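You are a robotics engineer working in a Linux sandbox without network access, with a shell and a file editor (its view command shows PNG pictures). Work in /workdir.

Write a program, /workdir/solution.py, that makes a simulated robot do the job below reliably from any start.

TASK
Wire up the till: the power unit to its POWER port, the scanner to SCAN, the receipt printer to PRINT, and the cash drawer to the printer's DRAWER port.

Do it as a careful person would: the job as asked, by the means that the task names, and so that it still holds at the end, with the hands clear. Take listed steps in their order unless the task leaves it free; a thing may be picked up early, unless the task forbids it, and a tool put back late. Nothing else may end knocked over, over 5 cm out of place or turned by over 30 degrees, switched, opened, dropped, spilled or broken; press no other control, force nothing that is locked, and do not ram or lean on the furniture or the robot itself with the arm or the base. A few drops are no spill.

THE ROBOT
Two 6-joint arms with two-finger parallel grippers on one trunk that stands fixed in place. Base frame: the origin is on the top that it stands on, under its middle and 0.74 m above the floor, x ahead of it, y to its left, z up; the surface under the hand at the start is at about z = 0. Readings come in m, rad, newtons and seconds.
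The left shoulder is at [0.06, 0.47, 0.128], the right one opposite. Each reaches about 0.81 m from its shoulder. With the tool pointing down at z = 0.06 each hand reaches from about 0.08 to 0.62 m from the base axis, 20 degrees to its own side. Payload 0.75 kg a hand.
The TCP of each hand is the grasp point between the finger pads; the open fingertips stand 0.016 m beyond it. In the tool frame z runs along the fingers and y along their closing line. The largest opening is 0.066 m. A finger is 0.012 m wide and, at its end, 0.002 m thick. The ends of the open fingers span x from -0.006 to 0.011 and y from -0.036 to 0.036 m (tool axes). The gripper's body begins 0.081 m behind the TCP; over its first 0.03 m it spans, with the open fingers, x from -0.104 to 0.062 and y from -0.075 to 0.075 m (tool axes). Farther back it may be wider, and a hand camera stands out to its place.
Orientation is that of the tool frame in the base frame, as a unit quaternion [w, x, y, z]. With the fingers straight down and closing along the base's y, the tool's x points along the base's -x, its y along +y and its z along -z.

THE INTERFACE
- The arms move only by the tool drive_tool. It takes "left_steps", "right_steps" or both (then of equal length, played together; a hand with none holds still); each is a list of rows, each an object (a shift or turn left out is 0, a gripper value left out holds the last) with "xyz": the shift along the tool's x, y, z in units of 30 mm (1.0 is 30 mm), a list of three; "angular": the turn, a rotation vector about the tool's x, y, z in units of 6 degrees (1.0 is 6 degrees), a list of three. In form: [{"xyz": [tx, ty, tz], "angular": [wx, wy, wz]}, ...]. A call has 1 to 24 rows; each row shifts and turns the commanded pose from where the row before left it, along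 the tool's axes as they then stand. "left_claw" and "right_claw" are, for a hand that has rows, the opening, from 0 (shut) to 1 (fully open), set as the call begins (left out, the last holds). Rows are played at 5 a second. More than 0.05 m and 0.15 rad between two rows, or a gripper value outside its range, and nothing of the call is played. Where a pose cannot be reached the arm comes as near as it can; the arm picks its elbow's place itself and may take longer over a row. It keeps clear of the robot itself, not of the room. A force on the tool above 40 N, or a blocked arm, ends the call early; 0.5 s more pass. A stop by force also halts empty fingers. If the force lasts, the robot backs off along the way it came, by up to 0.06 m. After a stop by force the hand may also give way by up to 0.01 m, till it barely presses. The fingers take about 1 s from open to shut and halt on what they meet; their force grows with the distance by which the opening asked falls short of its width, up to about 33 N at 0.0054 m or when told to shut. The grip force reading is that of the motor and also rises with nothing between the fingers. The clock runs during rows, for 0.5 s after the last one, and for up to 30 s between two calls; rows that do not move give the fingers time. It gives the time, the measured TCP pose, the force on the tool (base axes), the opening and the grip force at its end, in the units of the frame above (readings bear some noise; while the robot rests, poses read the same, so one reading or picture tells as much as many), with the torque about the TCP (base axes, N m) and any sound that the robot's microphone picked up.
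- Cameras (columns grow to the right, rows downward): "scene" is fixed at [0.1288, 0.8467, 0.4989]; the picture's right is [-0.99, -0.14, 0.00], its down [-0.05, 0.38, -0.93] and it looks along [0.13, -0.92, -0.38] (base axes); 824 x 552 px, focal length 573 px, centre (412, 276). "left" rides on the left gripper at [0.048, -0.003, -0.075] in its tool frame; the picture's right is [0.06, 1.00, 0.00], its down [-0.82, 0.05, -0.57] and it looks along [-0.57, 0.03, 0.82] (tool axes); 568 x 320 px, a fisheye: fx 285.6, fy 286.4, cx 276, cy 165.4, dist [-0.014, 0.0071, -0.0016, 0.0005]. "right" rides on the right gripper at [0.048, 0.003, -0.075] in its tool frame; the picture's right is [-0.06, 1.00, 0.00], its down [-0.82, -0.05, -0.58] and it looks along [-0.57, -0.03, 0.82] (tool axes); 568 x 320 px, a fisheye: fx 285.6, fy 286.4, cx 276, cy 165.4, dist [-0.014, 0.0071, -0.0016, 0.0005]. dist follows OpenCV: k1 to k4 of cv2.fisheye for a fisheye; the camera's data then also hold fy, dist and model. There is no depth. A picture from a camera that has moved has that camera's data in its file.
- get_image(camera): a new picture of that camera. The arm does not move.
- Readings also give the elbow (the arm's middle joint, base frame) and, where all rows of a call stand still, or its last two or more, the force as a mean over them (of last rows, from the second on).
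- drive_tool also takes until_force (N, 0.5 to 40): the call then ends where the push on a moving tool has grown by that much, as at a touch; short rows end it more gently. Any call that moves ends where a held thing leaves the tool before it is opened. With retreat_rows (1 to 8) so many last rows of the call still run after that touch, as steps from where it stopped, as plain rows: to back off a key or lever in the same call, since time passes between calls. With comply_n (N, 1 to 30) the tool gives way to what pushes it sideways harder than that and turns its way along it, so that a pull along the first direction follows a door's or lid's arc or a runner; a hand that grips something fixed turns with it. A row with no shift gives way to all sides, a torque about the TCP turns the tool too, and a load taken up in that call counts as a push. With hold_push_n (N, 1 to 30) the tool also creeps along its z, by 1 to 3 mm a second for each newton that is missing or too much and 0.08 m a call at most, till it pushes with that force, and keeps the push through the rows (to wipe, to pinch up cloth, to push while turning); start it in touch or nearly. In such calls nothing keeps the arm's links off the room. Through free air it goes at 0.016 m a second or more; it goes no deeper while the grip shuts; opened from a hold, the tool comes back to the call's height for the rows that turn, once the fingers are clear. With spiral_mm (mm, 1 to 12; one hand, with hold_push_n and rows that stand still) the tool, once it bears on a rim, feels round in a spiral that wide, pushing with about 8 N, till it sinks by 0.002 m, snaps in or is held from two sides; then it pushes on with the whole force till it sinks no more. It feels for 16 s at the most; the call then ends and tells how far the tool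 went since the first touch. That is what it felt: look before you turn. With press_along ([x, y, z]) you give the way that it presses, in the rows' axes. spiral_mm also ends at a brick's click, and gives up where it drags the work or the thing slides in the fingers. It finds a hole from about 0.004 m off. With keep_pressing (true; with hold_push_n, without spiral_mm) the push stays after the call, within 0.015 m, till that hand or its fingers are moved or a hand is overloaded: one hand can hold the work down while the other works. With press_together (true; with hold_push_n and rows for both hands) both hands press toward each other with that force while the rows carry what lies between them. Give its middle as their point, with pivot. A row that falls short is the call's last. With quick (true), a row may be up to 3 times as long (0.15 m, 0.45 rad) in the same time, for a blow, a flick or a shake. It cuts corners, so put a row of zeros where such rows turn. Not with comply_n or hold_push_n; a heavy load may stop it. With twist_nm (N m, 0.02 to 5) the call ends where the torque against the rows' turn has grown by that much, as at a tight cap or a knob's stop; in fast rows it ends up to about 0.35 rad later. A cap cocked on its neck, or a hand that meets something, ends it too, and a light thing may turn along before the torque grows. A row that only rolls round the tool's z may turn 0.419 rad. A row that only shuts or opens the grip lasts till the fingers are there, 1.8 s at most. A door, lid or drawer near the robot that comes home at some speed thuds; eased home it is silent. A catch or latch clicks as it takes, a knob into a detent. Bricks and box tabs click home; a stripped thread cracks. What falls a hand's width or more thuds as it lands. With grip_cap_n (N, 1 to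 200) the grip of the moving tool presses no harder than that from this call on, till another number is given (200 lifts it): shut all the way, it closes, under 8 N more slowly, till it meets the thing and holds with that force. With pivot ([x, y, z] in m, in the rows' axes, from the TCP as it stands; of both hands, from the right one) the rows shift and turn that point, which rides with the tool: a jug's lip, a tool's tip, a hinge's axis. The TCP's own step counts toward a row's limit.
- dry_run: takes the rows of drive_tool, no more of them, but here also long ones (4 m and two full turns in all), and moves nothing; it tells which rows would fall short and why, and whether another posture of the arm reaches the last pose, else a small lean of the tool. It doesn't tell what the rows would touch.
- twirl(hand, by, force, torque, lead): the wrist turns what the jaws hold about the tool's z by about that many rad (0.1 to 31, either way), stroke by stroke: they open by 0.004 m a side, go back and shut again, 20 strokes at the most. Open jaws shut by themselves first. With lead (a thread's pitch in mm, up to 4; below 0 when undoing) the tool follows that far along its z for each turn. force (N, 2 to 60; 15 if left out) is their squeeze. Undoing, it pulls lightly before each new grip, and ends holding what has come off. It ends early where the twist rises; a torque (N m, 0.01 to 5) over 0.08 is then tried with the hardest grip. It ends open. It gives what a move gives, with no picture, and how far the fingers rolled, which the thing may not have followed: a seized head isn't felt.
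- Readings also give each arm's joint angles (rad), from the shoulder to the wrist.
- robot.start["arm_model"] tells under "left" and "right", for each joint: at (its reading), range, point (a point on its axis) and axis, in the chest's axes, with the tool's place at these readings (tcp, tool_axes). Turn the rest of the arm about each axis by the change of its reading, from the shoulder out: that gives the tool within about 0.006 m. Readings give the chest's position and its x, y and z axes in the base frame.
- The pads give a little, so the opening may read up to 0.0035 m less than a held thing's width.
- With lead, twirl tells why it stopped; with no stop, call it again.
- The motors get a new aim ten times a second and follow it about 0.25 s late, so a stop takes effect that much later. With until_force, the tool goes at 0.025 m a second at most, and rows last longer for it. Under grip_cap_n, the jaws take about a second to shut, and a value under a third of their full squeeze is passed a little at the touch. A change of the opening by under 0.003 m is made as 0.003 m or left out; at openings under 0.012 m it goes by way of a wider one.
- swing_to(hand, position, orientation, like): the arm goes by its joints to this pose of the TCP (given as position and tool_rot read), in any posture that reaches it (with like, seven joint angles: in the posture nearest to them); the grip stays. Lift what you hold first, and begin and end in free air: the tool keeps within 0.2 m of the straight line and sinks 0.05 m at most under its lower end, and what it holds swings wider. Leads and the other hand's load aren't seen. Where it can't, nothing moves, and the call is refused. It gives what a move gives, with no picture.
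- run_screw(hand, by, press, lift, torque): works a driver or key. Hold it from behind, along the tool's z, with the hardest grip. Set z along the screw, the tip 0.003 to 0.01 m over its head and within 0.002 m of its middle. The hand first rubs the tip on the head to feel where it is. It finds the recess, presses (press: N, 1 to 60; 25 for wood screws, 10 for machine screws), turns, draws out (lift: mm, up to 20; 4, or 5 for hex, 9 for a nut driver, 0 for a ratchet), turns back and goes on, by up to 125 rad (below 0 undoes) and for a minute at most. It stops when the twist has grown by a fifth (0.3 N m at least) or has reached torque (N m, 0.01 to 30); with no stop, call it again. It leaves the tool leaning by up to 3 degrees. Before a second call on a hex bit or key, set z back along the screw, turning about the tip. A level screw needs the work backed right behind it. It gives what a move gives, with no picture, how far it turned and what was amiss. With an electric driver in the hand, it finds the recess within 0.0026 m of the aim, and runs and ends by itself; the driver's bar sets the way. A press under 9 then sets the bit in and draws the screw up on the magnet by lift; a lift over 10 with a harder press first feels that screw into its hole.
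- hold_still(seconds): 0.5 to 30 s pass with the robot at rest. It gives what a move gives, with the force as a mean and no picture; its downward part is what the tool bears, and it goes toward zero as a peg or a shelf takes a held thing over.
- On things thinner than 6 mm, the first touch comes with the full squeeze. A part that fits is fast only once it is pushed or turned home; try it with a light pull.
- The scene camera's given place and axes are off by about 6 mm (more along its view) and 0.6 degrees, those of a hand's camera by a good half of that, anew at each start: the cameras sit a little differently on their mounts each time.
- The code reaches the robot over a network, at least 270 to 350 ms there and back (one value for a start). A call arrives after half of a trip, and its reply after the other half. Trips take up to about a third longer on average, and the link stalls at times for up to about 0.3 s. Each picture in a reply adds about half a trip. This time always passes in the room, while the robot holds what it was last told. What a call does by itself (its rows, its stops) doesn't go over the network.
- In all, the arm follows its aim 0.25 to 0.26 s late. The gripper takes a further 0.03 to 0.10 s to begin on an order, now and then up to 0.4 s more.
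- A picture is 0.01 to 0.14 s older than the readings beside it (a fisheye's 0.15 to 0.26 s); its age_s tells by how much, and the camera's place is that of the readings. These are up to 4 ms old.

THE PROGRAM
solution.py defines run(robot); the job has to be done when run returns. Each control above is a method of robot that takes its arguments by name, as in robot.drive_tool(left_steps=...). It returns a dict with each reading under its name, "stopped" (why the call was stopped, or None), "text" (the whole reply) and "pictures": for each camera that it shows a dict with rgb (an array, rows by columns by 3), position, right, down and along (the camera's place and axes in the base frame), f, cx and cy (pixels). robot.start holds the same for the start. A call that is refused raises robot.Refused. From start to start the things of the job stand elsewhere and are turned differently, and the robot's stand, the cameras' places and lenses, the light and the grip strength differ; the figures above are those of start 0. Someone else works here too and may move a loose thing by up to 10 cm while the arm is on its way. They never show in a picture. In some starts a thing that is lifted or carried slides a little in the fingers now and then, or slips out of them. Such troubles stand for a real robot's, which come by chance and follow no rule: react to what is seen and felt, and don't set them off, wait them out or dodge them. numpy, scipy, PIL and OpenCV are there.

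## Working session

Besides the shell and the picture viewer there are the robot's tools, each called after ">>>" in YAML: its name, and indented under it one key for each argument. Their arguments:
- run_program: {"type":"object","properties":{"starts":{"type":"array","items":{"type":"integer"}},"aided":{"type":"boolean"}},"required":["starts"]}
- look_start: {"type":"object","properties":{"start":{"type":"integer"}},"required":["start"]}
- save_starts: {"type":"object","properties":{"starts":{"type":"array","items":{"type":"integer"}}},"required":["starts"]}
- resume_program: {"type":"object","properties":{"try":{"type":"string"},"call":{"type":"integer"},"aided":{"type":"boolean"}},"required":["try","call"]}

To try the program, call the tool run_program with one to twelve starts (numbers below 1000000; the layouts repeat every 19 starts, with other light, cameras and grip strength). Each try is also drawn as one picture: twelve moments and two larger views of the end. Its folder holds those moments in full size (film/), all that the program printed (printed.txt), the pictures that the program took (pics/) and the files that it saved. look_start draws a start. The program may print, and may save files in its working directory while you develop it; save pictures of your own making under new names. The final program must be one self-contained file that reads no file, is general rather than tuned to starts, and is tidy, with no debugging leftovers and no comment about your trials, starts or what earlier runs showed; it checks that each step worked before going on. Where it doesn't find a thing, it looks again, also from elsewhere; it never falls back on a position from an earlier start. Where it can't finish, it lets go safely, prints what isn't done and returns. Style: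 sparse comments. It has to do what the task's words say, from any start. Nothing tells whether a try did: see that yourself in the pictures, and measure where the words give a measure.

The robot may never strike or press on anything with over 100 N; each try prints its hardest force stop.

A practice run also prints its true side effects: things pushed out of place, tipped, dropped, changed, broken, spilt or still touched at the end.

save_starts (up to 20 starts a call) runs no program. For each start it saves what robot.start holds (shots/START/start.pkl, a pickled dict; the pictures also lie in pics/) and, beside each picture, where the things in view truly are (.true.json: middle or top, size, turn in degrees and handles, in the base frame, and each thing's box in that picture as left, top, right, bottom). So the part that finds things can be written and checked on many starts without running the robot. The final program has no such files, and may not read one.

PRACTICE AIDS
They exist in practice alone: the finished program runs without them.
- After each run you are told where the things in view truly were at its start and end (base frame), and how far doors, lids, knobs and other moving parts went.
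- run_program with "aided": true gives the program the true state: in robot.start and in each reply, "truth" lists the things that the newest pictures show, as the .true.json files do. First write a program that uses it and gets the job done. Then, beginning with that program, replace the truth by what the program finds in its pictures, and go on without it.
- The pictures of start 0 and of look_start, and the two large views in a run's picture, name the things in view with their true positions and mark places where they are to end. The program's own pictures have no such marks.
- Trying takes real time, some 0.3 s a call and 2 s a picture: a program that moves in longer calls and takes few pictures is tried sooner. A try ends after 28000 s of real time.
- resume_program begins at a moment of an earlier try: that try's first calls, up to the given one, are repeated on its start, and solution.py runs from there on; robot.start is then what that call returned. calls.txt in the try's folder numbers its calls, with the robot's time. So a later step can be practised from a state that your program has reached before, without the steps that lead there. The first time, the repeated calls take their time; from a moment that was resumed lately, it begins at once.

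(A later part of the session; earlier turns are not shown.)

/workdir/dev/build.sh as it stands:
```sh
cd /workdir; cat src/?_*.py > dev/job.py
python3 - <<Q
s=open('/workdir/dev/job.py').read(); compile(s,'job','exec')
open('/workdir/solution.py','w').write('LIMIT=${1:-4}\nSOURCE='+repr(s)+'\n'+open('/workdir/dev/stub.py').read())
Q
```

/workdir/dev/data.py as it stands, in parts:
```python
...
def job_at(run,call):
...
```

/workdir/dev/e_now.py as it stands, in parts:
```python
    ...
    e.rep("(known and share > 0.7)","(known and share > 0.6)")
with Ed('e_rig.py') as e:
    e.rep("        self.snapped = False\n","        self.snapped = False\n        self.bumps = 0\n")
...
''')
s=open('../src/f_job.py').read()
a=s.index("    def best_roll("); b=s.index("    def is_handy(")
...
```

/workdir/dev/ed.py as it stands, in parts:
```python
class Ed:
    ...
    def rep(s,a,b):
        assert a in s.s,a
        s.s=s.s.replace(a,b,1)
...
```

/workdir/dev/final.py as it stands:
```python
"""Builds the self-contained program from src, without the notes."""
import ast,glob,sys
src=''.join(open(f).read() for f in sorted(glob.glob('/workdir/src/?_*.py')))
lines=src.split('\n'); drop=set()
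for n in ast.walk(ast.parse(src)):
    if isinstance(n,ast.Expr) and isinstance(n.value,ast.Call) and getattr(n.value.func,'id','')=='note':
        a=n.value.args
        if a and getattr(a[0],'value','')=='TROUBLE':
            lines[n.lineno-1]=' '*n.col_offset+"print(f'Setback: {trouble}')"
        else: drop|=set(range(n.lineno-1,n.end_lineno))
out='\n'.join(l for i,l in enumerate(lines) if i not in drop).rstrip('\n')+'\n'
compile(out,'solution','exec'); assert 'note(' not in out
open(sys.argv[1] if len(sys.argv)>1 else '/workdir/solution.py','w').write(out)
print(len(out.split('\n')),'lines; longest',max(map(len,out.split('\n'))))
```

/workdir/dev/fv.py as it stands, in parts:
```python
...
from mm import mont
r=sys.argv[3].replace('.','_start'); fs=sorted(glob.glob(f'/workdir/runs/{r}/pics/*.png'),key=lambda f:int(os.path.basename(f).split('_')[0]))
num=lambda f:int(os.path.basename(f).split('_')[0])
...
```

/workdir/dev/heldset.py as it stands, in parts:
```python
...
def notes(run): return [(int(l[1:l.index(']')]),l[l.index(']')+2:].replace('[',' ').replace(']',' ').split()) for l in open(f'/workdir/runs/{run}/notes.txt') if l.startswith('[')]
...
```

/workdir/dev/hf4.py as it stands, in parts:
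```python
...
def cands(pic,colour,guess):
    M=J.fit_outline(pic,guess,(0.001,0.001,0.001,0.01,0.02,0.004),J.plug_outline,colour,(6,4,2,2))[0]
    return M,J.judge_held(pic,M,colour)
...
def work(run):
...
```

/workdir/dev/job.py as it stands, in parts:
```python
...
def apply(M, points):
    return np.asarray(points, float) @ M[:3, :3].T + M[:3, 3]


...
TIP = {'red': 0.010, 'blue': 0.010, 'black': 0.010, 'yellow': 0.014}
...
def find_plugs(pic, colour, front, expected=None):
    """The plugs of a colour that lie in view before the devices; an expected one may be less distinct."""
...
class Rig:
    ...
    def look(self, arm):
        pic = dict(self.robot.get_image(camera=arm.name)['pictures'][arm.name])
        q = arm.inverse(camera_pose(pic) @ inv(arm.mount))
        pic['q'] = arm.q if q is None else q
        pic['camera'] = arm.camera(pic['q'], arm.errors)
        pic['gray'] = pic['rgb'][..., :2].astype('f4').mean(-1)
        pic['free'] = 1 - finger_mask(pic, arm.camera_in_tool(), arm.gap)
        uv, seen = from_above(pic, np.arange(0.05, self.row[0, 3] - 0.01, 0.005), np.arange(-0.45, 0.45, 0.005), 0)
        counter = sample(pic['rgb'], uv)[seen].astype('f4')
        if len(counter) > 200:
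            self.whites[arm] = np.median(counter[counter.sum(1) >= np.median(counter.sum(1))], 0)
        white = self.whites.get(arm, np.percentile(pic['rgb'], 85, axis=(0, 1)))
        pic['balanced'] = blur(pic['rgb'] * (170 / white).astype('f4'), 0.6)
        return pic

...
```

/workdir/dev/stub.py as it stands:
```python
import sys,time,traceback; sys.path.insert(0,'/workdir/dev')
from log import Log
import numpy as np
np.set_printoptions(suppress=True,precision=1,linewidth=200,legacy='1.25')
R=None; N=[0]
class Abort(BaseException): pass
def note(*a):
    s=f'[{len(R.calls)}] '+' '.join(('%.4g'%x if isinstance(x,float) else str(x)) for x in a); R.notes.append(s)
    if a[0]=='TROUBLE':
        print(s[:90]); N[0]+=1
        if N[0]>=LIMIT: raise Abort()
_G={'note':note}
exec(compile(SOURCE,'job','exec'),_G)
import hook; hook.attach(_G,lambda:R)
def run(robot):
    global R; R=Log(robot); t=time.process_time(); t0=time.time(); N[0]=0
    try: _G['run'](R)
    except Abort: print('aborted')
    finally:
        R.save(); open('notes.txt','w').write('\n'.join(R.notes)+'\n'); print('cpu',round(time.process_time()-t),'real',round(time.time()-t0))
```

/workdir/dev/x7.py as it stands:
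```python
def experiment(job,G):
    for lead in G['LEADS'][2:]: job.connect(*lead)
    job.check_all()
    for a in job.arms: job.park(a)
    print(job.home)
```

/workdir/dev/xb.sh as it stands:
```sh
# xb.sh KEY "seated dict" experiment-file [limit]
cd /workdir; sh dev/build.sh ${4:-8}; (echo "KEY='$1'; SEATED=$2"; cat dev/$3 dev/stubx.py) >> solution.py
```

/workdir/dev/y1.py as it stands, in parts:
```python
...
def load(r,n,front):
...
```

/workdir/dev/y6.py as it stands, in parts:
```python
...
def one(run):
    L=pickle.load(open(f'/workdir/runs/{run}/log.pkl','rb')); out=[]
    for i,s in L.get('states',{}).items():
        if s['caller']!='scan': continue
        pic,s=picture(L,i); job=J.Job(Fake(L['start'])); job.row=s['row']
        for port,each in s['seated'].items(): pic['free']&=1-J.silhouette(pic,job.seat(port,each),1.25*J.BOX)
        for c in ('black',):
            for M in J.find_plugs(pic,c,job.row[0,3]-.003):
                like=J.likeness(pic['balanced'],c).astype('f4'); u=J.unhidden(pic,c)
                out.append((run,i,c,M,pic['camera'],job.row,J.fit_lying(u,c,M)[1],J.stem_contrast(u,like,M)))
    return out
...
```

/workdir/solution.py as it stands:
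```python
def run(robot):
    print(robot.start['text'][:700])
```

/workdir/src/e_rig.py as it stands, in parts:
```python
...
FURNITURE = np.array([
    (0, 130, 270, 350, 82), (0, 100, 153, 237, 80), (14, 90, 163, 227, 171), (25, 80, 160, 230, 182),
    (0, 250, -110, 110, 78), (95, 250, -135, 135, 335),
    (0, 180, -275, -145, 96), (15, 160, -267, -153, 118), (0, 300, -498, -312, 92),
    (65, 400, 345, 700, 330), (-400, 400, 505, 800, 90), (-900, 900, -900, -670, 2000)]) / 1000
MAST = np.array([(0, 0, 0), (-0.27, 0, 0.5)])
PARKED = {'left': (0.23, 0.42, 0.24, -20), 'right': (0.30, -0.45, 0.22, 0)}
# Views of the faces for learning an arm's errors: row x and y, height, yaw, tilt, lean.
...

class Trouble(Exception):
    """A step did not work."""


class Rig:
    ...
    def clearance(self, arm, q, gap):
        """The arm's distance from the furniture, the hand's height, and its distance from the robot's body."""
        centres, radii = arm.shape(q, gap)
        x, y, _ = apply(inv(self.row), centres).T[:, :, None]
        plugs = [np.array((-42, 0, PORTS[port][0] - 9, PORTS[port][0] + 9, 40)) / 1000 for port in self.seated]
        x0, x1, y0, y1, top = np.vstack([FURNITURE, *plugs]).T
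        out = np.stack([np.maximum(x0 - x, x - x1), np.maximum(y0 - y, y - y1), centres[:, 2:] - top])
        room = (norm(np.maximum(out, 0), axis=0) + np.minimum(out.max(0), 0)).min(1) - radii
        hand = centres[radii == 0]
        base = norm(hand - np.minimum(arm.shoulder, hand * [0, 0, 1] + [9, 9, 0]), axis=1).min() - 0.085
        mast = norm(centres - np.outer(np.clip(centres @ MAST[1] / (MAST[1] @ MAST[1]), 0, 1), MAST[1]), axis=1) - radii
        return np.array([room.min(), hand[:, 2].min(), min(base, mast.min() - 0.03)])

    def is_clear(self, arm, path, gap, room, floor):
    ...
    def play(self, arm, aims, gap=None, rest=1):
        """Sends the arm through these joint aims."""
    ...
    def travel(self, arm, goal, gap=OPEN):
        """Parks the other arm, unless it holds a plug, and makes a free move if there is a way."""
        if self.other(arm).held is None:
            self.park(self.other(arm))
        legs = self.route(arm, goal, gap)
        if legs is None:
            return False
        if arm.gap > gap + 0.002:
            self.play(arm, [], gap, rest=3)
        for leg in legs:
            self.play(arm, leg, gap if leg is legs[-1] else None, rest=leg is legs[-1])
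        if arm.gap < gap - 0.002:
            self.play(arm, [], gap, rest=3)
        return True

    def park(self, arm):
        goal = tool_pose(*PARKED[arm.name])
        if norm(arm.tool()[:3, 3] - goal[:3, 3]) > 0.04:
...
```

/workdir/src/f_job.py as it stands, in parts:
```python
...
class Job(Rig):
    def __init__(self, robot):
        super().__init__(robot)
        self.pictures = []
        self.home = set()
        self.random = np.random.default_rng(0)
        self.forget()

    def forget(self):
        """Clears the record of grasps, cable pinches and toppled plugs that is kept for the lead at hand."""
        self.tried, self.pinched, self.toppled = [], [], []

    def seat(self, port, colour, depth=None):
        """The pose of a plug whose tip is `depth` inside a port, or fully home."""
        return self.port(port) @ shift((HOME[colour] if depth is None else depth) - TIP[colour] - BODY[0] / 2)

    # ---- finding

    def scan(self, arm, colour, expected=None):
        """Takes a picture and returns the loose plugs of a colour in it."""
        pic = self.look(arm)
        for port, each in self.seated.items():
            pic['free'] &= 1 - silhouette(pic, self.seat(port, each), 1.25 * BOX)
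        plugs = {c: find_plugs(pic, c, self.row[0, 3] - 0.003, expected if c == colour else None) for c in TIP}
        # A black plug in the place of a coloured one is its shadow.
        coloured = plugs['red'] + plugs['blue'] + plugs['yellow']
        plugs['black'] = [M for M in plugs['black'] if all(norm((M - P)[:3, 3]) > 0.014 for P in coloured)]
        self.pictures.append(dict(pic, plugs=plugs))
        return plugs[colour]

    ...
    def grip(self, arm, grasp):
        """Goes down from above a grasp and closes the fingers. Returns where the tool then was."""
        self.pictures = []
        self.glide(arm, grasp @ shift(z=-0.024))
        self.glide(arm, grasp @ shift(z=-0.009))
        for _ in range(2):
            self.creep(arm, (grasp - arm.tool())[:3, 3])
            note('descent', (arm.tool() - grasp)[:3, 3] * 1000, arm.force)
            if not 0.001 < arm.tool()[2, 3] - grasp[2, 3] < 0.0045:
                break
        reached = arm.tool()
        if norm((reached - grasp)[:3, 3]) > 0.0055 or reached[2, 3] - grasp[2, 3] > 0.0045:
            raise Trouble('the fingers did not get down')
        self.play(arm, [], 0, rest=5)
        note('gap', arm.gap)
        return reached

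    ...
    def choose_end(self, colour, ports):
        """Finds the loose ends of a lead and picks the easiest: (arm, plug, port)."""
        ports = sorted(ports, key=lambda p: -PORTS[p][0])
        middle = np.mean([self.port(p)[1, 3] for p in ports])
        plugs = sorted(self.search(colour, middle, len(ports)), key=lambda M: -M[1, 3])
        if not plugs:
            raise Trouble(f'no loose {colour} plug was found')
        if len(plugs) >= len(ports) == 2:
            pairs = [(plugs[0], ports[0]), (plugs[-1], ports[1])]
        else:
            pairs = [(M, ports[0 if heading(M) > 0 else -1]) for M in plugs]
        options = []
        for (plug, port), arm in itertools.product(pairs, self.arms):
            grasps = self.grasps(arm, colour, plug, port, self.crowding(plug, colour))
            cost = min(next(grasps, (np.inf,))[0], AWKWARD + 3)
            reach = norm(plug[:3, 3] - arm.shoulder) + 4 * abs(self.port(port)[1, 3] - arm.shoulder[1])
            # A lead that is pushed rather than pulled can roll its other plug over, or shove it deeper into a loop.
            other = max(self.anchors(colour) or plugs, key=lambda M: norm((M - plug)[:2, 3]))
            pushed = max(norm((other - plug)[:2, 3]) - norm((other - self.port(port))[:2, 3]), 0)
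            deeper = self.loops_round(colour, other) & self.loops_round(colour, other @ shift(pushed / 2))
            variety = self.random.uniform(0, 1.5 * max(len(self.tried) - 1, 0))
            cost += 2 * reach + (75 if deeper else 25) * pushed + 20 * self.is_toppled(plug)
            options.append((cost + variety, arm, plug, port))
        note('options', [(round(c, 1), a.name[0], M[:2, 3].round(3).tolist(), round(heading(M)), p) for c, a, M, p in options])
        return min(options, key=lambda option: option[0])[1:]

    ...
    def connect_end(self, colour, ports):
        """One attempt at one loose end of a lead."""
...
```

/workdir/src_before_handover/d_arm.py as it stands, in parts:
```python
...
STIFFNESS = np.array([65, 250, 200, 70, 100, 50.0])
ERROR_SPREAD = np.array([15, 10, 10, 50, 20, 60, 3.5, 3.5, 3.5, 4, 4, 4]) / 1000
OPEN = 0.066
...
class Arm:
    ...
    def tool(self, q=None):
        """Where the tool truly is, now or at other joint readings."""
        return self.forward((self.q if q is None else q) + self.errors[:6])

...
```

>>> resume_program:
  try: "063_start410"
  call: 64

```text
start 410: the program ran to its end; ended at 118 s after 0 calls; force stops 0; side effects: none; picture: runs/066_start410/film.png
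truly, at the start (base frame, m): red lead middle [0.33, 0.162, 0.003]; red plug middle [0.341, 0.386, 0.008], turned -3.0 degrees; red plug middle [0.32, -0.062, 0.008], turned 177.0 degrees; yellow lead middle [0.284, -0.113, 0.003]; yellow plug middle [0.288, 0.109, 0.008], turned 7.0 degrees; yellow plug middle [0.289, -0.333, 0.008], turned -166.0 degrees; blue lead middle [0.224, 0.098, 0.003]; blue plug middle [0.288, 0.312, 0.008], turned -16.0 degrees; blue plug middle [0.161, -0.117, 0.008], turned 163.0 degrees; black lead middle [0.271, 0.01, 0.005]; black plug middle [0.216, 0.227, 0.008], turned 20.0 degrees; black plug middle [0.302, -0.212, 0.008], turned -177.0 degrees
truly, at the end (base frame, m): red lead middle [0.325, 0.164, 0.003]; red plug middle [0.344, 0.387, 0.008], turned -13.0 degrees; red plug middle [0.32, -0.061, 0.008], turned 177.0 degrees; yellow lead middle [0.284, -0.113, 0.003]; yellow plug middle [0.288, 0.109, 0.008], turned 7.0 degrees; yellow plug middle [0.289, -0.333, 0.008], turned -166.0 degrees; blue lead middle [0.224, 0.098, 0.003]; blue plug middle [0.288, 0.312, 0.008], turned -16.0 degrees; blue plug middle [0.161, -0.117, 0.008], turned 163.0 degrees; black lead middle [0.271, 0.01, 0.005]; black plug middle [0.216, 0.227, 0.008], turned 20.0 degrees; black plug middle [0.302, -0.212, 0.008], turned -177.0 degrees; front fence middle [0.338, 0.594, 0.029], turned 0.0 degrees; fittings block middle [0.338, 0.642, 0.01], turned -90.0 degrees; lane divider middle [0.368, 0.642, 0.038], turned -90.0 degrees; price ticket middle [0.263, 0.66, 0.03], turned -90.0 degrees
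time: 117.4
left_position: [0.333, 0.3445, 0.0191]
left_tool_rot: [0.117, -0.608, 0.785, -0.02]
left_ft_force: [-8.3, 1.0, 17.9]
left_moment: [-0.03, 0.43, 0.0]
left_finger_gap: 0.019
left_finger_force: 2.6
left_joint angles: [0.569, 0.016, 0.0, 2.349, -0.332, 0.688, 2.135]
left_elbow: [0.114, 0.435, 0.4269]
right_position: [0.2976, -0.4465, 0.22]
right_tool_rot: [-0.011, 0.002, 1.0, 0.023]
right_ft_force: [1.1, 0.2, 0.3]
right_moment: [0.03, 0.02, 0.01]
right_finger_gap: 0.066
right_finger_force: 0.0
right_joint angles: [0.059, -0.384, 0.0, 1.986, 0.047, 1.562, 0.061]
right_elbow: [0.0031, -0.473, 0.4279]
left joints allow a turn about the tool's z of: [5.061, -0.873]
chest position: [0.000
```

```bash
cd /workdir; cp dev/final_v4.py solution.py; python3 - <<'EOF'
import glob,re,numpy as np
np.set_printoptions(suppress=True,precision=1,linewidth=200)
rows={'pinch':[],'plug':[]}
for f in sorted(glob.glob('runs/0[345][1-7]_*/notes.txt')):
    if f[5:8] not in('032','033','035','047','057'): continue
    kind='plug'; d=[]
    for l in open(f):
        w=l.split()
        if len(w)<2: continue
        if w[1]=='pull': kind='pinch'
        if w[1]=='hover': kind='plug'
        if w[1]=='descent': d.append([float(x) for x in re.findall(r'-?\d+\.?\d*',l.split('descent')[1])])
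        elif d:
            rows[kind].append((len(d),d[0][2],d[-1][2],d[0][5],d[-1][5],float(w[2]) if w[1]=='gap' else -1,f[5:-10],w[0])); d=[]
for k,r in rows.items():
    x=np.array([v[:6] for v in r]); print(k,len(x),'two creeps',(x[:,0]==2).sum()); print(' last z',np.percentile(x[:,2],[5,50,90,99]),'last force',np.percentile(x[:,4],[5,50,75,90,95,99,100]))
    for v in r:
        if v[4]>11: print('  ',v)
EOF
```

```text
pinch 148 two creeps 76
 last z [0.  1.  2.1 4.4] last force [ 1.5  7.3  9.7 13.1 17.  24.1 32.2]
   (2, 3.2, 2.4, 17.6, 32.2, 0.0031, '032_start155', '[521]')
   (2, 1.2, 1.2, 7.4, 11.5, 0.0023, '033_start123', '[236]')
   (2, 2.4, 2.4, 9.5, 11.8, 0.0043, '033_start129', '[323]')
   (2, 2.1, 2.0, 8.1, 17.1, 0.0029, '033_start174', '[54]')
   (2, 1.7, 1.7, 7.0, 11.6, 0.0029, '033_start174', '[444]')
   (2, 2.2, 2.1, 9.1, 15.7, 0.0029, '033_start193', '[56]')
   (2, 1.9, 1.8, 10.5, 13.7, 0.0029, '033_start212', '[54]')
   (2, 1.3, 1.2, 10.5, 19.4, 0.0016, '033_start212', '[330]')
   (2, 2.1, 2.0, 10.7, 16.7, 0.0028, '033_start231', '[54]')
   (2, 2.2, 1.2, 11.0, 22.9, 0.0022, '033_start231', '[207]')
   (2, 1.4, 1.4, 10.3, 13.9, 0.0021, '035_start144', '[97]')
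   (1, 0.8, 0.8, 11.4, 11.4, 0.0018, '035_start146', '[181]')
   (1, 5.3, 5.3, 11.3, 11.3, -1, '035_start148', '[191]')
   (2, 3.3, 3.4, 15.8, 24.0, -1, '035_start151', '[367]')
   (2, 1.8, 1.7, 6.6, 13.2, 0.0028, '035_start151', '[423]')
   (2, 2.5, 2.4, 9.0, 13.1, 0.0019, '035_start154', '[303]')
   (2, 3.4, 3.2, 12.0, 16.1, 0.0, '035_start159', '[320]')
   (2, 1.6, 1.6, 7.9, 11.1, 0.0029, '035_start167', '[378]')
   (2, 3.7, 3.6, 11.4, 19.5, 0.0021, '035_start170', '[194]')
   (2, 3.4, 3.3, 12.6, 24.2, 0.0023, '035_start170', '[317]')
   (1, 0.8, 0.8, 11.2, 11.2, 0.0023, '035_start180', '[539]')
   (2, 1.7, 1.6, 7.9, 11.8, 0.0021, '047_start163', '[94]')
   (2, 3.6, 2.9, 8.7, 13.1, 0.0019, '047_start208', '[415]')
   (2, 1.7, 1.7, 9.8, 12.2, 0.0019, '047_start208', '[470]')
   (2, 1.9, 1.9, 8.0, 12.1, 0.0006, '047_start208', '[575]')
   (2, 2.5, 2.4, 10.5, 20.8, 0.0029, '047_start288', '[56]')
   (2, 1.0, 0.9, 6.9, 13.4, 0.0023, '057_start284', '[310]')
plug 534 two creeps 69
 last z [-1.  -0.   0.9  4.4] last force [ 0.1  1.6  2.1  2.6  3.5  8.1 14.6]
   (2, 3.3, -1.9, 16.3, 14.6, 0.0159, '035_start151', '[384]')
```

```bash
cd /workdir/dev; cat > /tmp/e3.py <<'EOF'
from ed import Ed
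with Ed('d_arm.py') as e:
    e.rep("""ERROR_SPREAD =""","""# A joint at rest in free air is never farther than this from its aim.
MOST_LAG = np.array([16, 28, 30, 22, 20, 22]) / 1000
ERROR_SPREAD =""")
with Ed('e_rig.py') as e:
    e.rep("MAST = np.array([(0, 0, 0), (-0.27, 0, 0.5)])\n","MAST_TOP = np.array([-0.27, 0, 0.5])\n")
    e.rep('''class Trouble(Exception):
    """A step did not work."""
''','''def off_mast(points):
    """The distance of each point from the axis of the robot's mast."""
    along = np.clip(points @ MAST_TOP / (MAST_TOP @ MAST_TOP), 0, 1)
    return norm(points - np.outer(along, MAST_TOP), axis=1)


class Trouble(Exception):
    """A step did not work."""


class NotFound(Trouble):
    """A search of the whole counter showed nothing."""
''')
    e.rep("""        mast = norm(centres - np.outer(np.clip(centres @ MAST[1] / (MAST[1] @ MAST[1]), 0, 1), MAST[1]), axis=1) - radii
        return np.array([room.min(), hand[:, 2].min(), min(base, mast.min() - 0.03)])
""","""        return np.array([room.min(), hand[:, 2].min(), min(base, (off_mast(centres) - radii).min() - 0.03)])

    def is_furnished(self, place):
        x, y, _ = apply(inv(self.row), place)
        return any(x0 < x < x1 and y0 - 0.02 < y < y1 + 0.02 for x0, x1, y0, y1, _ in FURNITURE)

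    def shows_robot(self, pic, place):
        \"\"\"Whether the mast or an arm's foot is what a picture shows at a place on the counter.\"\"\"
        sight = np.linspace(place, pic['camera'][:3, 3], 40)
        return off_mast(sight).min() < 0.04 or any(norm((place - arm.shoulder)[:2]) < 0.105 for arm in self.arms)
""")
    e.rep("""        if arm.gap < gap - 0.002:
            self.play(arm, [], gap, rest=3)
        return True
""","""        if arm.gap < gap - 0.002:
            self.play(arm, [], gap, rest=3)
        # The aim is reckoned by adding up rows, which drifts.
        arm.aim = np.clip(arm.aim, arm.q - MOST_LAG, arm.q + MOST_LAG)
        return True
""")
with Ed('f_job.py') as e:
    e.rep("""        plugs = {c: find_plugs(pic, c, self.row[0, 3] - 0.003, expected if c == colour else None) for c in TIP}
        # A black plug in the place of a coloured one is its shadow.
        coloured = plugs['red'] + plugs['blue'] + plugs['yellow']
        plugs['black'] = [M for M in plugs['black'] if all(norm((M - P)[:3, 3]) > 0.014 for P in coloured)]
""","""        plugs = {c: [M for M in find_plugs(pic, c, self.row[0, 3] - 0.003, expected if c == colour else None)
                     if not self.is_furnished(M[:3, 3])] for c in TIP}
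        # The robot's own parts and the shadow of a coloured plug can look like a black plug.
        coloured = plugs['red'] + plugs['blue'] + plugs['yellow']
        plugs['black'] = [M for M in plugs['black'] if not self.shows_robot(pic, M[:3, 3])
                          and all(norm((M - P)[:3, 3]) > 0.014 for P in coloured)]
""")
    e.rep("if not 0.001 < arm.tool()[2, 3] - grasp[2, 3] < 0.0045:","if arm.force[2] > 6 or not 0.001 < arm.tool()[2, 3] - grasp[2, 3] < 0.0045:")
    e.rep("raise Trouble(f'no loose {colour} plug was found')","raise NotFound(f'no loose {colour} plug was found')")
    e.rep("""        self.forget()
        for _ in range(18):
            missing = [p for p in ports if p not in self.seated]
            if not missing:
                return
            try:
                self.connect_end(colour, missing)
            except Trouble as trouble:
                note('TROUBLE', trouble)
""","""        self.forget()
        fruitless = 0
        for _ in range(18):
            missing = [p for p in ports if p not in self.seated]
            if not missing or fruitless == 2:
                return
            try:
                self.connect_end(colour, missing)
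            except Trouble as trouble:
                note('TROUBLE', trouble)
                fruitless += isinstance(trouble, NotFound)
""")
EOF
PYTHONPATH=. python3 /tmp/e3.py; grep -n MAST ../src/*.py; cd ..; python3 dev/final.py /tmp/sol.py; sh dev/build.sh 25; cd dev; cat > y7.py <<'EOF'
from data import *
R=pickle.load(open('/tmp/cands.pkl','rb')); job,L=job_at('047_start288',40); n=0
for run,i,c,M,cam,row,share,stem in R:
    job.row=row
    a,b=job.is_furnished(M[:3,3]),job.shows_robot({'camera':cam},M[:3,3])
    if a or b: print(run,i,(M[:3,3]*1000).round(),a,b,round(share,2))
EOF
python3 y7.py
```

```text
../src/e_rig.py:8:MAST_TOP = np.array([-0.27, 0, 0.5])
../src/e_rig.py:20:    along = np.clip(points @ MAST_TOP / (MAST_TOP @ MAST_TOP), 0, 1)
../src/e_rig.py:21:    return norm(points - np.outer(along, MAST_TOP), axis=1)
1714 lines; longest 120
031_start136 45 [122. 576.   7.] True False 0.68
031_start136 493 [ 93. 378.   7.] False True 0.55
032_start120 236 [388. -25.   8.] True False 0.61
033_start123 313 [ 0. 28.  8.] False True 0.69
033_start193 64 [135. 571.  10.] True False 0.63
033_start193 76 [-34.  10.  10.] False True 0.68
033_start193 85 [-31. -13.  10.] False True 0.6
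033_start212 43 [122. 572.  10.] True False 0.66
033_start212 184 [149. 571.  11.] True False 0.67
033_start231 74 [-32.  13.  10.] False True 0.67
035_start146 145 [393. 173.   8.] True False 0.61
035_start146 171 [386.  -7.  10.] True False 0.73
035_start148 224 [389. -24.   8.] True False 0.58
035_start153 232 [-38.  14.  10.] False True 0.63
035_start165 220 [-25.  -7.  10.] False True 0.58
047_start150 186 [-3.  1.  8.] False True 0.58
047_start175 225 [389. -71.   8.] True False 0.61
047_start177 77 [ 384. -262.    9.] True False 0.54
057_start265 228 [101. 381.   8.] False True 0.7
057_start322 340 [388.   5.  10.] True False 0.58
057_start322 350 [388.   7.  10.] True False 0.59
057_start322 610 [-30.  10.  10.] False True 0.67
057_start322 757 [-33.  11.  10.] False True 0.57
057_start322 942 [-33.  12.   9.] False True 0.57
057_start360 186 [210. 579.   8.] True False 0.64
```

```bash
cd /workdir/dev; cat > cm.py <<'EOF'
"""cm.py run pic...: the call of a picture"""
import glob,os,sys
r='/workdir/runs/'+sys.argv[1].replace('.','_start')
g=[l.split()[0] for l in open(r+'/calls.txt') if 'get_image' in l]
p=sorted(int(os.path.basename(f).split('_')[0]) for f in glob.glob(r+'/pics/*.png') if not os.path.basename(f).startswith('000'))
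print(len(g),len(p),{n:g[p.index(n)] for n in map(int,sys.argv[2:])})
EOF
python3 cm.py 063.402 472 479; sh xb.sh k402 "{'OUT':'red','POWER':'red','SCANNER':'blue','SCAN':'blue','PRINTER':'black'}" x7.py 12
```

```text
1257 1257 {472: '423', 479: '429'}
```

>>> resume_program:
  try: "063_start402"
  call: 428

```text
start 402: the program ran to its end; ended at 1260 s after 490 calls; force stops 0; side effects: none; picture: runs/067_start402/film.png
truly, at the start (base frame, m): red lead middle [0.236, 0.061, 0.003]; red plug middle [0.255, 0.284, 0.008], turned -5.0 degrees; red plug middle [0.216, -0.163, 0.008], turned 175.0 degrees; yellow lead middle [0.154, -0.087, 0.003]; yellow plug middle [0.163, 0.139, 0.008], turned -2.0 degrees; yellow plug middle [0.145, -0.312, 0.008], turned 178.0 degrees; blue lead middle [0.111, 0.109, 0.003]; blue plug middle [0.153, 0.329, 0.008], turned -12.0 degrees; blue plug middle [0.082, -0.112, 0.008], turned 174.0 degrees; black lead middle [0.043, -0.118, 0.003]; black plug middle [0.075, 0.104, 0.008], turned -8.0 degrees; black plug middle [0.012, -0.34, 0.008], turned 172.0 degrees
truly, at the end (base frame, m): red lead middle [0.164, 0.267, 0.014]; red plug middle [0.266, 0.385, 0.032], turned -90.0 degrees; red plug middle [0.267, 0.145, 0.032], turned -90.0 degrees; yellow lead middle [0.15, -0.238, 0.014]; yellow plug middle [0.269, -0.168, 0.032], turned -90.0 degrees; yellow plug middle [0.269, -0.3, 0.032], turned -89.0 degrees; blue lead middle [0.155, 0.169, 0.015]; blue plug middle [0.267, 0.27, 0.032], turned -90.0 degrees; blue plug middle [0.267, 0.075, 0.032], turned -90.0 degrees; black lead middle [0.176, -0.002, 0.015]; black plug middle [0.267, -0.102, 0.032], turned -90.0 degrees;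 black plug middle [0.266, 0.005, 0.032], turned -90.0 degrees; front fence middle [0.238, 0.594, 0.029], turned 0.0 degrees; lane divider middle [0.268, 0.642, 0.038], turned -90.0 degrees; fittings block middle [0.238, 0.642, 0.01], turned -90.0 degrees; lane divider middle [0.268, 0.69, 0.038], turned -90.0 degrees
{'PRINT', 'SCAN', 'PRINTER', 'OUT', 'SCANNER', 'DRAWER', 'LOCK', 'POWER'}
```

```bash
cd /workdir; grep -E "grasp|pull |TROUBLE" runs/067_start402/notes.txt | cut -c1-120; python3 dev/final.py dev/final_v5.py; sh dev/build.sh 25
```

```text
[187] grasp black PRINT right [  -2.2 -351.4    6.4] -78.4 5.298 [-54.4  40.   -8. ]
[234] grasp yellow LOCK right [ 143.4 -312.3    5.1] -92.37 0.6667 [-92.4  24.    0. ]
[270] grasp yellow DRAWER right [157.8 100.1   5.5] 80.96 1.207 [81. 32.  0.]
[272] pull [123.  -25.1   7.5] 74.45
[351] grasp yellow DRAWER right [ 84.9 -18.2   5. ] 68.97 inf None
[391] pull [ 68.7 -65.5   7.5] 71.11
[434] grasp yellow DRAWER right [ 65.4 -65.7   4.6] 61.3 1.983 [73.3 32.   0. ]
1714 lines; longest 120
```

>>> run_program:
  starts: [307,326,345,143,379,412,413,414,415,416,417,418]

```text
start 307: the program ran to its end; ended at 869 s after 493 calls; force stops 0; side effects: none; picture: runs/068_start307/film.png
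truly, at the start (base frame, m): red lead middle [0.236, 0.061, 0.003]; red plug middle [0.255, 0.284, 0.008], turned -5.0 degrees; red plug middle [0.216, -0.163, 0.008], turned 175.0 degrees; yellow lead middle [0.154, -0.087, 0.003]; yellow plug middle [0.163, 0.139, 0.008], turned -2.0 degrees; yellow plug middle [0.145, -0.312, 0.008], turned 178.0 degrees; blue lead middle [0.111, 0.109, 0.003]; blue plug middle [0.153, 0.329, 0.008], turned -12.0 degrees; blue plug middle [0.082, -0.112, 0.008], turned 174.0 degrees; black lead middle [0.043, -0.118, 0.003]; black plug middle [0.075, 0.104, 0.008], turned -8.0 degrees; black plug middle [0.012, -0.34, 0.008], turned 172.0 degrees
truly, at the end (base frame, m): red lead middle [0.186, 0.245, 0.023]; red plug middle [0.266, 0.386, 0.032], turned -92.0 degrees; red plug middle [0.267, 0.145, 0.032], turned -90.0 degrees; yellow lead middle [0.151, -0.226, 0.014]; yellow plug middle [0.269, -0.168, 0.032], turned -90.0 degrees; yellow plug middle [0.269, -0.3, 0.032], turned -90.0 degrees; blue lead middle [0.155, 0.17, 0.015]; blue plug middle [0.267, 0.27, 0.032], turned -90.0 degrees; blue plug middle [0.267, 0.075, 0.032], turned -90.0 degrees; black lead middle [0.163, -0.09, 0.016]; black plug middle [0.267, 0.005, 0.032], turned -89.0 degrees; black plug middle [0.267, -0.102, 0.032], turned -89.0 degrees; front fence middle [0.238, 0.594, 0.029], turned 0.0 degrees; lane divider middle [0.268, 0.642, 0.038], turned -90.0 degrees; fittings block middle [0.238, 0.642, 0.01], turned -90.0 degrees; price ticket middle [0.163, 0.66, 0.03], turned -90.0 degrees
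All four leads are plugged in.
cpu 77 real 1153

start 326: the program ran to its end; ended at 996 s after 578 calls; force stops 0; side effects: none; picture: runs/068_start326/film.png
truly, at the start (base frame, m): red lead middle [0.236, 0.061, 0.003]; red plug middle [0.255, 0.284, 0.008], turned -5.0 degrees; red plug middle [0.216, -0.163, 0.008], turned 175.0 degrees; yellow lead middle [0.154, -0.087, 0.003]; yellow plug middle [0.163, 0.139, 0.008], turned -2.0 degrees; yellow plug middle [0.145, -0.312, 0.008], turned 178.0 degrees; blue lead middle [0.111, 0.109, 0.003]; blue plug middle [0.153, 0.329, 0.008], turned -12.0 degrees; blue plug middle [0.082, -0.112, 0.008], turned 174.0 degrees; black lead middle [0.043, -0.118, 0.003]; black plug middle [0.075, 0.104, 0.008], turned -8.0 degrees; black plug middle [0.012, -0.34, 0.008], turned 172.0 degrees
truly, at the end (base frame, m): red lead middle [0.165, 0.264, 0.013]; red plug middle [0.267, 0.385, 0.032], turned -90.0 degrees; red plug middle [0.267, 0.145, 0.032], turned -90.0 degrees; yellow lead middle [0.151, -0.23, 0.015]; yellow plug middle [0.269, -0.168, 0.033], turned -90.0 degrees; yellow plug middle [0.269, -0.3, 0.032], turned -90.0 degrees; blue lead middle [0.155, 0.169, 0.015]; blue plug middle [0.266, 0.27, 0.032], turned -90.0 degrees; blue plug middle [0.267, 0.075, 0.033], turned -89.0 degrees; black lead middle [0.165, -0.092, 0.017]; black plug middle [0.267, 0.005, 0.032], turned -90.0 degrees; black plug middle [0.267, -0.102, 0.032], turned -90.0 degrees; display leaflet middle [0.511, 0.65, 0.133], turned -90.0 degrees
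[80] TROUBLE the plug cannot be put in the way it is held
[104] TROUBLE the plug cannot be put in the way it is held
[234] TROUBLE the fingers do not hold the plug alone and squarely
All four leads are plugged in.
cpu 92 real 1278

start 345: the program ran to its end; ended at 757 s after 452 calls; force stops 0; side effects: none; picture: runs/068_start345/film.png
truly, at the start (base frame, m): red lead middle [0.236, 0.061, 0.003]; red plug middle [0.255, 0.284, 0.008], turned -5.0 degrees; red plug middle [0.216, -0.163, 0.008], turned 175.0 degrees; yellow lead middle [0.154, -0.087, 0.003]; yellow plug middle [0.163, 0.139, 0.008], turned -2.0 degrees; yellow plug middle [0.145, -0.312, 0.008], turned 178.0 degrees; blue lead middle [0.111, 0.109, 0.003]; blue plug middle [0.153, 0.329, 0.008], turned -12.0 degrees; blue plug middle [0.082, -0.112, 0.008], turned 174.0 degrees; black lead middle [0.043, -0.118, 0.003]; black plug middle [0.075, 0.104, 0.008], turned -8.0 degrees; black plug middle [0.012, -0.34, 0.008], turned 172.0 degrees
truly, at the end (base frame, m): red lead middle [0.164, 0.259, 0.013]; red plug middle [0.267, 0.385, 0.032], turned -90.0 degrees; red plug middle [0.267, 0.145, 0.032], turned -90.0 degrees; yellow lead middle [0.151, -0.226, 0.015]; yellow plug middle [0.269, -0.168, 0.032], turned -90.0 degrees; yellow plug middle [0.269, -0.3, 0.032], turned -90.0 degrees; blue lead middle [0.154, 0.169, 0.015]; blue plug middle [0.266, 0.27, 0.032], turned -89.0 degrees; blue plug middle [0.267, 0.075, 0.033], turned -90.0 degrees; black lead middle [0.163, -0.09, 0.017]; black plug middle [0.267, 0.005, 0.032], turned -90.0 degrees; black plug middle [0.267, -0.103, 0.032], turned -89.0 degrees; fittings block middle [0.238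, 0.642, 0.01], turned -90.0 degrees; display leaflet middle [0.512, 0.65, 0.133], turned -90.0 degrees
All four leads are plugged in.
cpu 67 real 1013

start 143: the program ran to its end; ended at 674 s after 377 calls; force stops 0; side effects: none; picture: runs/068_start143/film.png
truly, at the start (base frame, m): red lead middle [0.323, 0.064, 0.003]; red plug middle [0.306, 0.288, 0.008], turned 4.0 degrees; red plug middle [0.34, -0.159, 0.008], turned -176.0 degrees; yellow lead middle [0.267, -0.075, 0.003]; yellow plug middle [0.289, 0.15, 0.008], turned -5.0 degrees; yellow plug middle [0.247, -0.3, 0.008], turned 175.0 degrees; blue lead middle [0.191, 0.011, 0.003]; blue plug middle [0.147, 0.23, 0.008], turned 11.0 degrees; blue plug middle [0.236, -0.209, 0.008], turned -169.0 degrees; black lead middle [0.109, -0.02, 0.003]; black plug middle [0.049, 0.196, 0.008], turned 15.0 degrees; black plug middle [0.168, -0.236, 0.008], turned -165.0 degrees
truly, at the end (base frame, m): red lead middle [0.263, 0.26, 0.014]; red plug middle [0.367, 0.385, 0.032], turned -90.0 degrees; red plug middle [0.367, 0.145, 0.032], turned -90.0 degrees; yellow lead middle [0.251, -0.243, 0.015]; yellow plug middle [0.369, -0.168, 0.032], turned -90.0 degrees; yellow plug middle [0.369, -0.3, 0.032], turned -90.0 degrees; blue lead middle [0.256, 0.163, 0.017]; blue plug middle [0.367, 0.27, 0.032], turned -88.0 degrees; blue plug middle [0.367, 0.075, 0.032], turned -89.0 degrees; black lead middle [0.251, -0.053, 0.016]; black plug middle [0.367, 0.005, 0.033], turned -90.0 degrees; black plug middle [0.367, -0.102, 0.032], turned -90.0 degrees
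All four leads are plugged in.
cpu 54 real 892

start 379: the program ran to its end; ended at 914 s after 502 calls; force stops 0; side effects: none; picture: runs/068_start379/film.png
truly, at the start (base frame, m): red lead middle [0.306, 0.09, 0.004]; red plug middle [0.287, 0.311, 0.008], turned -6.0 degrees; red plug middle [0.354, -0.129, 0.008], turned -176.0 degrees; yellow lead middle [0.361, -0.259, 0.003]; yellow plug middle [0.358, -0.033, 0.008], turned 1.0 degrees; yellow plug middle [0.364, -0.485, 0.008], turned -179.0 degrees; blue lead middle [0.324, 0.097, 0.003]; blue plug middle [0.347, 0.317, 0.008], turned 0.0 degrees; blue plug middle [0.31, -0.124, 0.008], turned -171.0 degrees; black lead middle [0.321, -0.13, 0.004]; black plug middle [0.346, 0.093, 0.008], turned -6.0 degrees; black plug middle [0.295, -0.353, 0.008], turned 172.0 degrees
truly, at the end (base frame, m): red lead middle [0.263, 0.257, 0.015]; red plug middle [0.366, 0.385, 0.033], turned -90.0 degrees; red plug middle [0.367, 0.145, 0.032], turned -90.0 degrees; yellow lead middle [0.256, -0.212, 0.021]; yellow plug middle [0.369, -0.168, 0.032], turned -90.0 degrees; yellow plug middle [0.369, -0.3, 0.032], turned -90.0 degrees; blue lead middle [0.257, 0.164, 0.013]; blue plug middle [0.367, 0.27, 0.032], turned -90.0 degrees; blue plug middle [0.366, 0.075, 0.033], turned -88.0 degrees; black lead middle [0.256, -0.073, 0.016]; black plug middle [0.367, 0.005, 0.032], turned -89.0 degrees; black plug middle [0.367, -0.102, 0.032], turned -89.0 degrees
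[79] TROUBLE the fingers did not get down
[150] TROUBLE the fingers do not hold the plug alone and squarely
All four leads are plugged in.
cpu 84 real 1182

start 412: the program ran to its end; ended at 730 s after 414 calls; force stops 0; side effects: none; picture: runs/068_start412/film.png
truly, at the start (base frame, m): red lead middle [0.326, 0.162, 0.004]; red plug middle [0.35, 0.386, 0.008], turned -8.0 degrees; red plug middle [0.3, -0.061, 0.011], turned 171.0 degrees; yellow lead middle [0.264, -0.127, 0.004]; yellow plug middle [0.304, 0.095, 0.008], turned -15.0 degrees; yellow plug middle [0.252, -0.352, 0.008], turned -179.0 degrees; blue lead middle [0.283, 0.094, 0.003]; blue plug middle [0.257, 0.316, 0.008], turned 7.0 degrees; blue plug middle [0.313, -0.128, 0.008], turned -174.0 degrees; black lead middle [0.269, -0.159, 0.004]; black plug middle [0.245, 0.064, 0.008], turned 6.0 degrees; black plug middle [0.301, -0.38, 0.008], turned -173.0 degrees
truly, at the end (base frame, m): red lead middle [0.291, 0.234, 0.017]; red plug middle [0.366, 0.385, 0.032], turned -90.0 degrees; red plug middle [0.366, 0.145, 0.032], turned -90.0 degrees; yellow lead middle [0.25, -0.242, 0.015]; yellow plug middle [0.369, -0.168, 0.032], turned -90.0 degrees; yellow plug middle [0.369, -0.3, 0.032], turned -90.0 degrees; blue lead middle [0.276, 0.139, 0.011]; blue plug middle [0.367, 0.27, 0.032], turned -90.0 degrees; blue plug middle [0.367, 0.075, 0.032], turned -88.0 degrees; black lead middle [0.251, -0.054, 0.014]; black plug middle [0.367, 0.005, 0.032], turned -90.0 degrees; black plug middle [0.367, -0.102, 0.032], turned -89.0 degrees
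[86] TROUBLE the plug cannot be put in the way it is held
[158] TROUBLE the fingers do not hold the plug alone and squarely
All four leads are plugged in.
cpu 58 real 1058

start 413: the program ran to its end; ended at 759 s after 408 calls; force stops 0; side effects: none; picture: runs/068_start413/film.png
truly, at the start (base frame, m): red lead middle [0.314, 0.227, 0.003]; red plug middle [0.314, 0.452, 0.008], turned -1.0 degrees; red plug middle [0.308, 0.003, 0.008], turned 173.0 degrees; yellow lead middle [0.247, -0.18, 0.003]; yellow plug middle [0.251, 0.046, 0.008], turned -1.0 degrees; yellow plug middle [0.243, -0.406, 0.008], turned 179.0 degrees; blue lead middle [0.305, 0.102, 0.003]; blue plug middle [0.266, 0.323, 0.008], turned 10.0 degrees; blue plug middle [0.348, -0.118, 0.008], turned -169.0 degrees; black lead middle [0.119, -0.025, 0.003]; black plug middle [0.145, 0.197, 0.008], turned -7.0 degrees; black plug middle [0.092, -0.248, 0.008], turned 173.0 degrees
truly, at the end (base frame, m): red lead middle [0.263, 0.258, 0.015]; red plug middle [0.367, 0.385, 0.032], turned -90.0 degrees; red plug middle [0.367, 0.145, 0.032], turned -90.0 degrees; yellow lead middle [0.25, -0.239, 0.015]; yellow plug middle [0.369, -0.168, 0.032], turned -90.0 degrees; yellow plug middle [0.369, -0.3, 0.032], turned -90.0 degrees; blue lead middle [0.255, 0.169, 0.015]; blue plug middle [0.367, 0.27, 0.032], turned -90.0 degrees; blue plug middle [0.367, 0.075, 0.032], turned -90.0 degrees; black lead middle [0.251, -0.059, 0.015]; black plug middle [0.367, 0.005, 0.032], turned -89.0 degrees; black plug middle [0.366, -0.103, 0.033], turned -87.0 degrees
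[81] TROUBLE the fingers did not get down
All four leads are plugged in.
cpu 55 real 957

start 414: the program ran to its end; ended at 666 s after 369 calls; force stops 0; side effects: none; picture: runs/068_start414/film.png
truly, at the start (base frame, m): red lead middle [0.329, 0.056, 0.003]; red plug middle [0.308, 0.28, 0.008], turned 5.0 degrees; red plug middle [0.349, -0.167, 0.008], turned -175.0 degrees; yellow lead middle [0.291, -0.181, 0.003]; yellow plug middle [0.26, 0.043, 0.008], turned 9.0 degrees; yellow plug middle [0.322, -0.405, 0.008], turned -172.0 degrees; blue lead middle [0.249, 0.041, 0.003]; blue plug middle [0.27, 0.263, 0.008], turned -5.0 degrees; blue plug middle [0.232, -0.183, 0.008], turned 175.0 degrees; black lead middle [0.292, -0.069, 0.003]; black plug middle [0.24, 0.148, 0.008], turned 21.0 degrees; black plug middle [0.324, -0.291, 0.008], turned -172.0 degrees
truly, at the end (base frame, m): red lead middle [0.262, 0.259, 0.015]; red plug middle [0.366, 0.385, 0.032], turned -89.0 degrees; red plug middle [0.367, 0.145, 0.032], turned -90.0 degrees; yellow lead middle [0.251, -0.243, 0.015]; yellow plug middle [0.369, -0.168, 0.032], turned -90.0 degrees; yellow plug middle [0.369, -0.3, 0.032], turned -90.0 degrees; blue lead middle [0.259, 0.156, 0.014]; blue plug middle [0.367, 0.27, 0.032], turned -89.0 degrees; blue plug middle [0.367, 0.075, 0.032], turned -89.0 degrees; black lead middle [0.251, -0.053, 0.016]; black plug middle [0.367, 0.005, 0.032], turned -90.0 degrees; black plug middle [0.367, -0.102, 0.032], turned -90.0 degrees
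All four leads are plugged in.
cpu 54 real 913

start 415: the program ran to its end; ended at 625 s after 353 calls; force stops 0; side effects: none; picture: runs/068_start415/film.png
truly, at the start (base frame, m): red lead middle [0.315, 0.228, 0.003]; red plug middle [0.278, 0.449, 0.008], turned 10.0 degrees; red plug middle [0.353, 0.007, 0.008], turned -170.0 degrees; yellow lead middle [0.271, -0.097, 0.003]; yellow plug middle [0.286, 0.128, 0.008], turned -4.0 degrees; yellow plug middle [0.256, -0.323, 0.008], turned 176.0 degrees; blue lead middle [0.256, 0.001, 0.003]; blue plug middle [0.276, 0.224, 0.008], turned -5.0 degrees; blue plug middle [0.238, -0.222, 0.008], turned 175.0 degrees; black lead middle [0.152, -0.057, 0.003]; black plug middle [0.136, 0.166, 0.008], turned 4.0 degrees; black plug middle [0.167, -0.281, 0.008], turned -176.0 degrees
truly, at the end (base frame, m): red lead middle [0.263, 0.259, 0.014]; red plug middle [0.366, 0.385, 0.032], turned -90.0 degrees; red plug middle [0.367, 0.145, 0.032], turned -90.0 degrees; yellow lead middle [0.251, -0.242, 0.015]; yellow plug middle [0.369, -0.168, 0.032], turned -90.0 degrees; yellow plug middle [0.369, -0.3, 0.032], turned -90.0 degrees; blue lead middle [0.257, 0.164, 0.018]; blue plug middle [0.367, 0.27, 0.032], turned -90.0 degrees; blue plug middle [0.367, 0.075, 0.032], turned -90.0 degrees; black lead middle [0.251, -0.053, 0.015]; black plug middle [0.367, 0.005, 0.032], turned -90.0 degrees; black plug middle [0.367, -0.102, 0.032], turned -90.0 degrees; fittings block middle [0.338, 0.642, 0.01], turned -90.0 degrees
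All four leads are plugged in.
cpu 49 real 842

start 416: the program ran to its end; ended at 654 s after 380 calls; force stops 0; side effects: none; picture: runs/068_start416/film.png
truly, at the start (base frame, m): red lead middle [0.32, 0.128, 0.003]; red plug middle [0.31, 0.352, 0.008], turned 3.0 degrees; red plug middle [0.33, -0.096, 0.008], turned -177.0 degrees; yellow lead middle [0.31, -0.261, 0.003]; yellow plug middle [0.264, -0.04, 0.008], turned 12.0 degrees; yellow plug middle [0.357, -0.483, 0.008], turned -168.0 degrees; blue lead middle [0.194, 0.093, 0.003]; blue plug middle [0.166, 0.315, 0.008], turned 7.0 degrees; blue plug middle [0.223, -0.129, 0.008], turned -173.0 degrees; black lead middle [0.191, -0.075, 0.003]; black plug middle [0.163, 0.147, 0.008], turned 7.0 degrees; black plug middle [0.219, -0.297, 0.008], turned -173.0 degrees
truly, at the end (base frame, m): red lead middle [0.263, 0.26, 0.014]; red plug middle [0.367, 0.385, 0.032], turned -90.0 degrees; red plug middle [0.367, 0.145, 0.032], turned -90.0 degrees; yellow lead middle [0.251, -0.239, 0.015]; yellow plug middle [0.369, -0.168, 0.032], turned -90.0 degrees; yellow plug middle [0.369, -0.3, 0.033], turned -90.0 degrees; blue lead middle [0.255, 0.17, 0.015]; blue plug middle [0.367, 0.27, 0.032], turned -90.0 degrees; blue plug middle [0.367, 0.075, 0.032], turned -90.0 degrees; black lead middle [0.251, -0.048, 0.015]; black plug middle [0.366, 0.006, 0.032], turned -92.0 degrees; black plug middle [0.367, -0.102, 0.032], turned -90.0 degrees; front fence middle [0.338, 0.594, 0.029], turned 0.0 degrees; fittings block middle [0.338, 0.642, 0.01], turned -90.0 degrees
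All four leads are plugged in.
cpu 53 real 886

start 417: the program ran to its end; ended at 1073 s after 583 calls; force stops 0; side effects: none; picture: runs/068_start417/film.png
truly, at the start (base frame, m): red lead middle [0.307, 0.089, 0.004]; red plug middle [0.287, 0.311, 0.008], turned -6.0 degrees; red plug middle [0.354, -0.129, 0.008], turned -176.0 degrees; yellow lead middle [0.361, -0.259, 0.003]; yellow plug middle [0.358, -0.033, 0.008], turned 1.0 degrees; yellow plug middle [0.364, -0.485, 0.008], turned -179.0 degrees; blue lead middle [0.324, 0.097, 0.003]; blue plug middle [0.347, 0.317, 0.008], turned 0.0 degrees; blue plug middle [0.31, -0.124, 0.008], turned -171.0 degrees; black lead middle [0.321, -0.13, 0.004]; black plug middle [0.346, 0.093, 0.008], turned -6.0 degrees; black plug middle [0.294, -0.353, 0.008], turned 172.0 degrees
truly, at the end (base frame, m): red lead middle [0.269, 0.248, 0.016]; red plug middle [0.367, 0.385, 0.032], turned -90.0 degrees; red plug middle [0.367, 0.145, 0.032], turned -90.0 degrees; yellow lead middle [0.252, -0.248, 0.016]; yellow plug middle [0.369, -0.168, 0.032], turned -90.0 degrees; yellow plug middle [0.369, -0.3, 0.032], turned -90.0 degrees; blue lead middle [0.256, 0.168, 0.011]; blue plug middle [0.367, 0.27, 0.032], turned -90.0 degrees; blue plug middle [0.366, 0.075, 0.031], turned -89.0 degrees; black lead middle [0.251, -0.053, 0.016]; black plug middle [0.367, 0.005, 0.032], turned -90.0 degrees; black plug middle [0.367, -0.102, 0.032], turned -89.0 degrees
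[157] TROUBLE the fingers do not hold the plug alone and squarely
[316] TROUBLE no way to the other hand
All four leads are plugged in.
cpu 94 real 1346

start 418: the program ran to its end; ended at 690 s after 394 calls; force stops 0; side effects: none; picture: runs/068_start418/film.png
truly, at the start (base frame, m): red lead middle [0.338, 0.09, 0.003]; red plug middle [0.338, 0.315, 0.008], turned 0.0 degrees; red plug middle [0.332, -0.134, 0.008], turned 176.0 degrees; yellow lead middle [0.334, -0.257, 0.003]; yellow plug middle [0.35, -0.033, 0.008], turned 3.0 degrees; yellow plug middle [0.309, -0.481, 0.008], turned 175.0 degrees; blue lead middle [0.259, -0.041, 0.003]; blue plug middle [0.224, 0.18, 0.008], turned 9.0 degrees; blue plug middle [0.295, -0.262, 0.008], turned -171.0 degrees; black lead middle [0.178, -0.15, 0.003]; black plug middle [0.15, 0.072, 0.008], turned 7.0 degrees; black plug middle [0.206, -0.372, 0.008], turned -173.0 degrees
truly, at the end (base frame, m): red lead middle [0.263, 0.26, 0.014]; red plug middle [0.366, 0.385, 0.032], turned -90.0 degrees; red plug middle [0.367, 0.145, 0.032], turned -90.0 degrees; yellow lead middle [0.251, -0.245, 0.016]; yellow plug middle [0.369, -0.168, 0.032], turned -90.0 degrees; yellow plug middle [0.369, -0.3, 0.032], turned -90.0 degrees; blue lead middle [0.255, 0.17, 0.015]; blue plug middle [0.367, 0.27, 0.032], turned -89.0 degrees; blue plug middle [0.367, 0.075, 0.032], turned -90.0 degrees; black lead middle [0.251, -0.052, 0.014]; black plug middle [0.367, 0.005, 0.032], turned -91.0 degrees; black plug middle [0.367, -0.102, 0.032], turned -89.0 degrees
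All four leads are plugged in.
cpu 54 real 929
```

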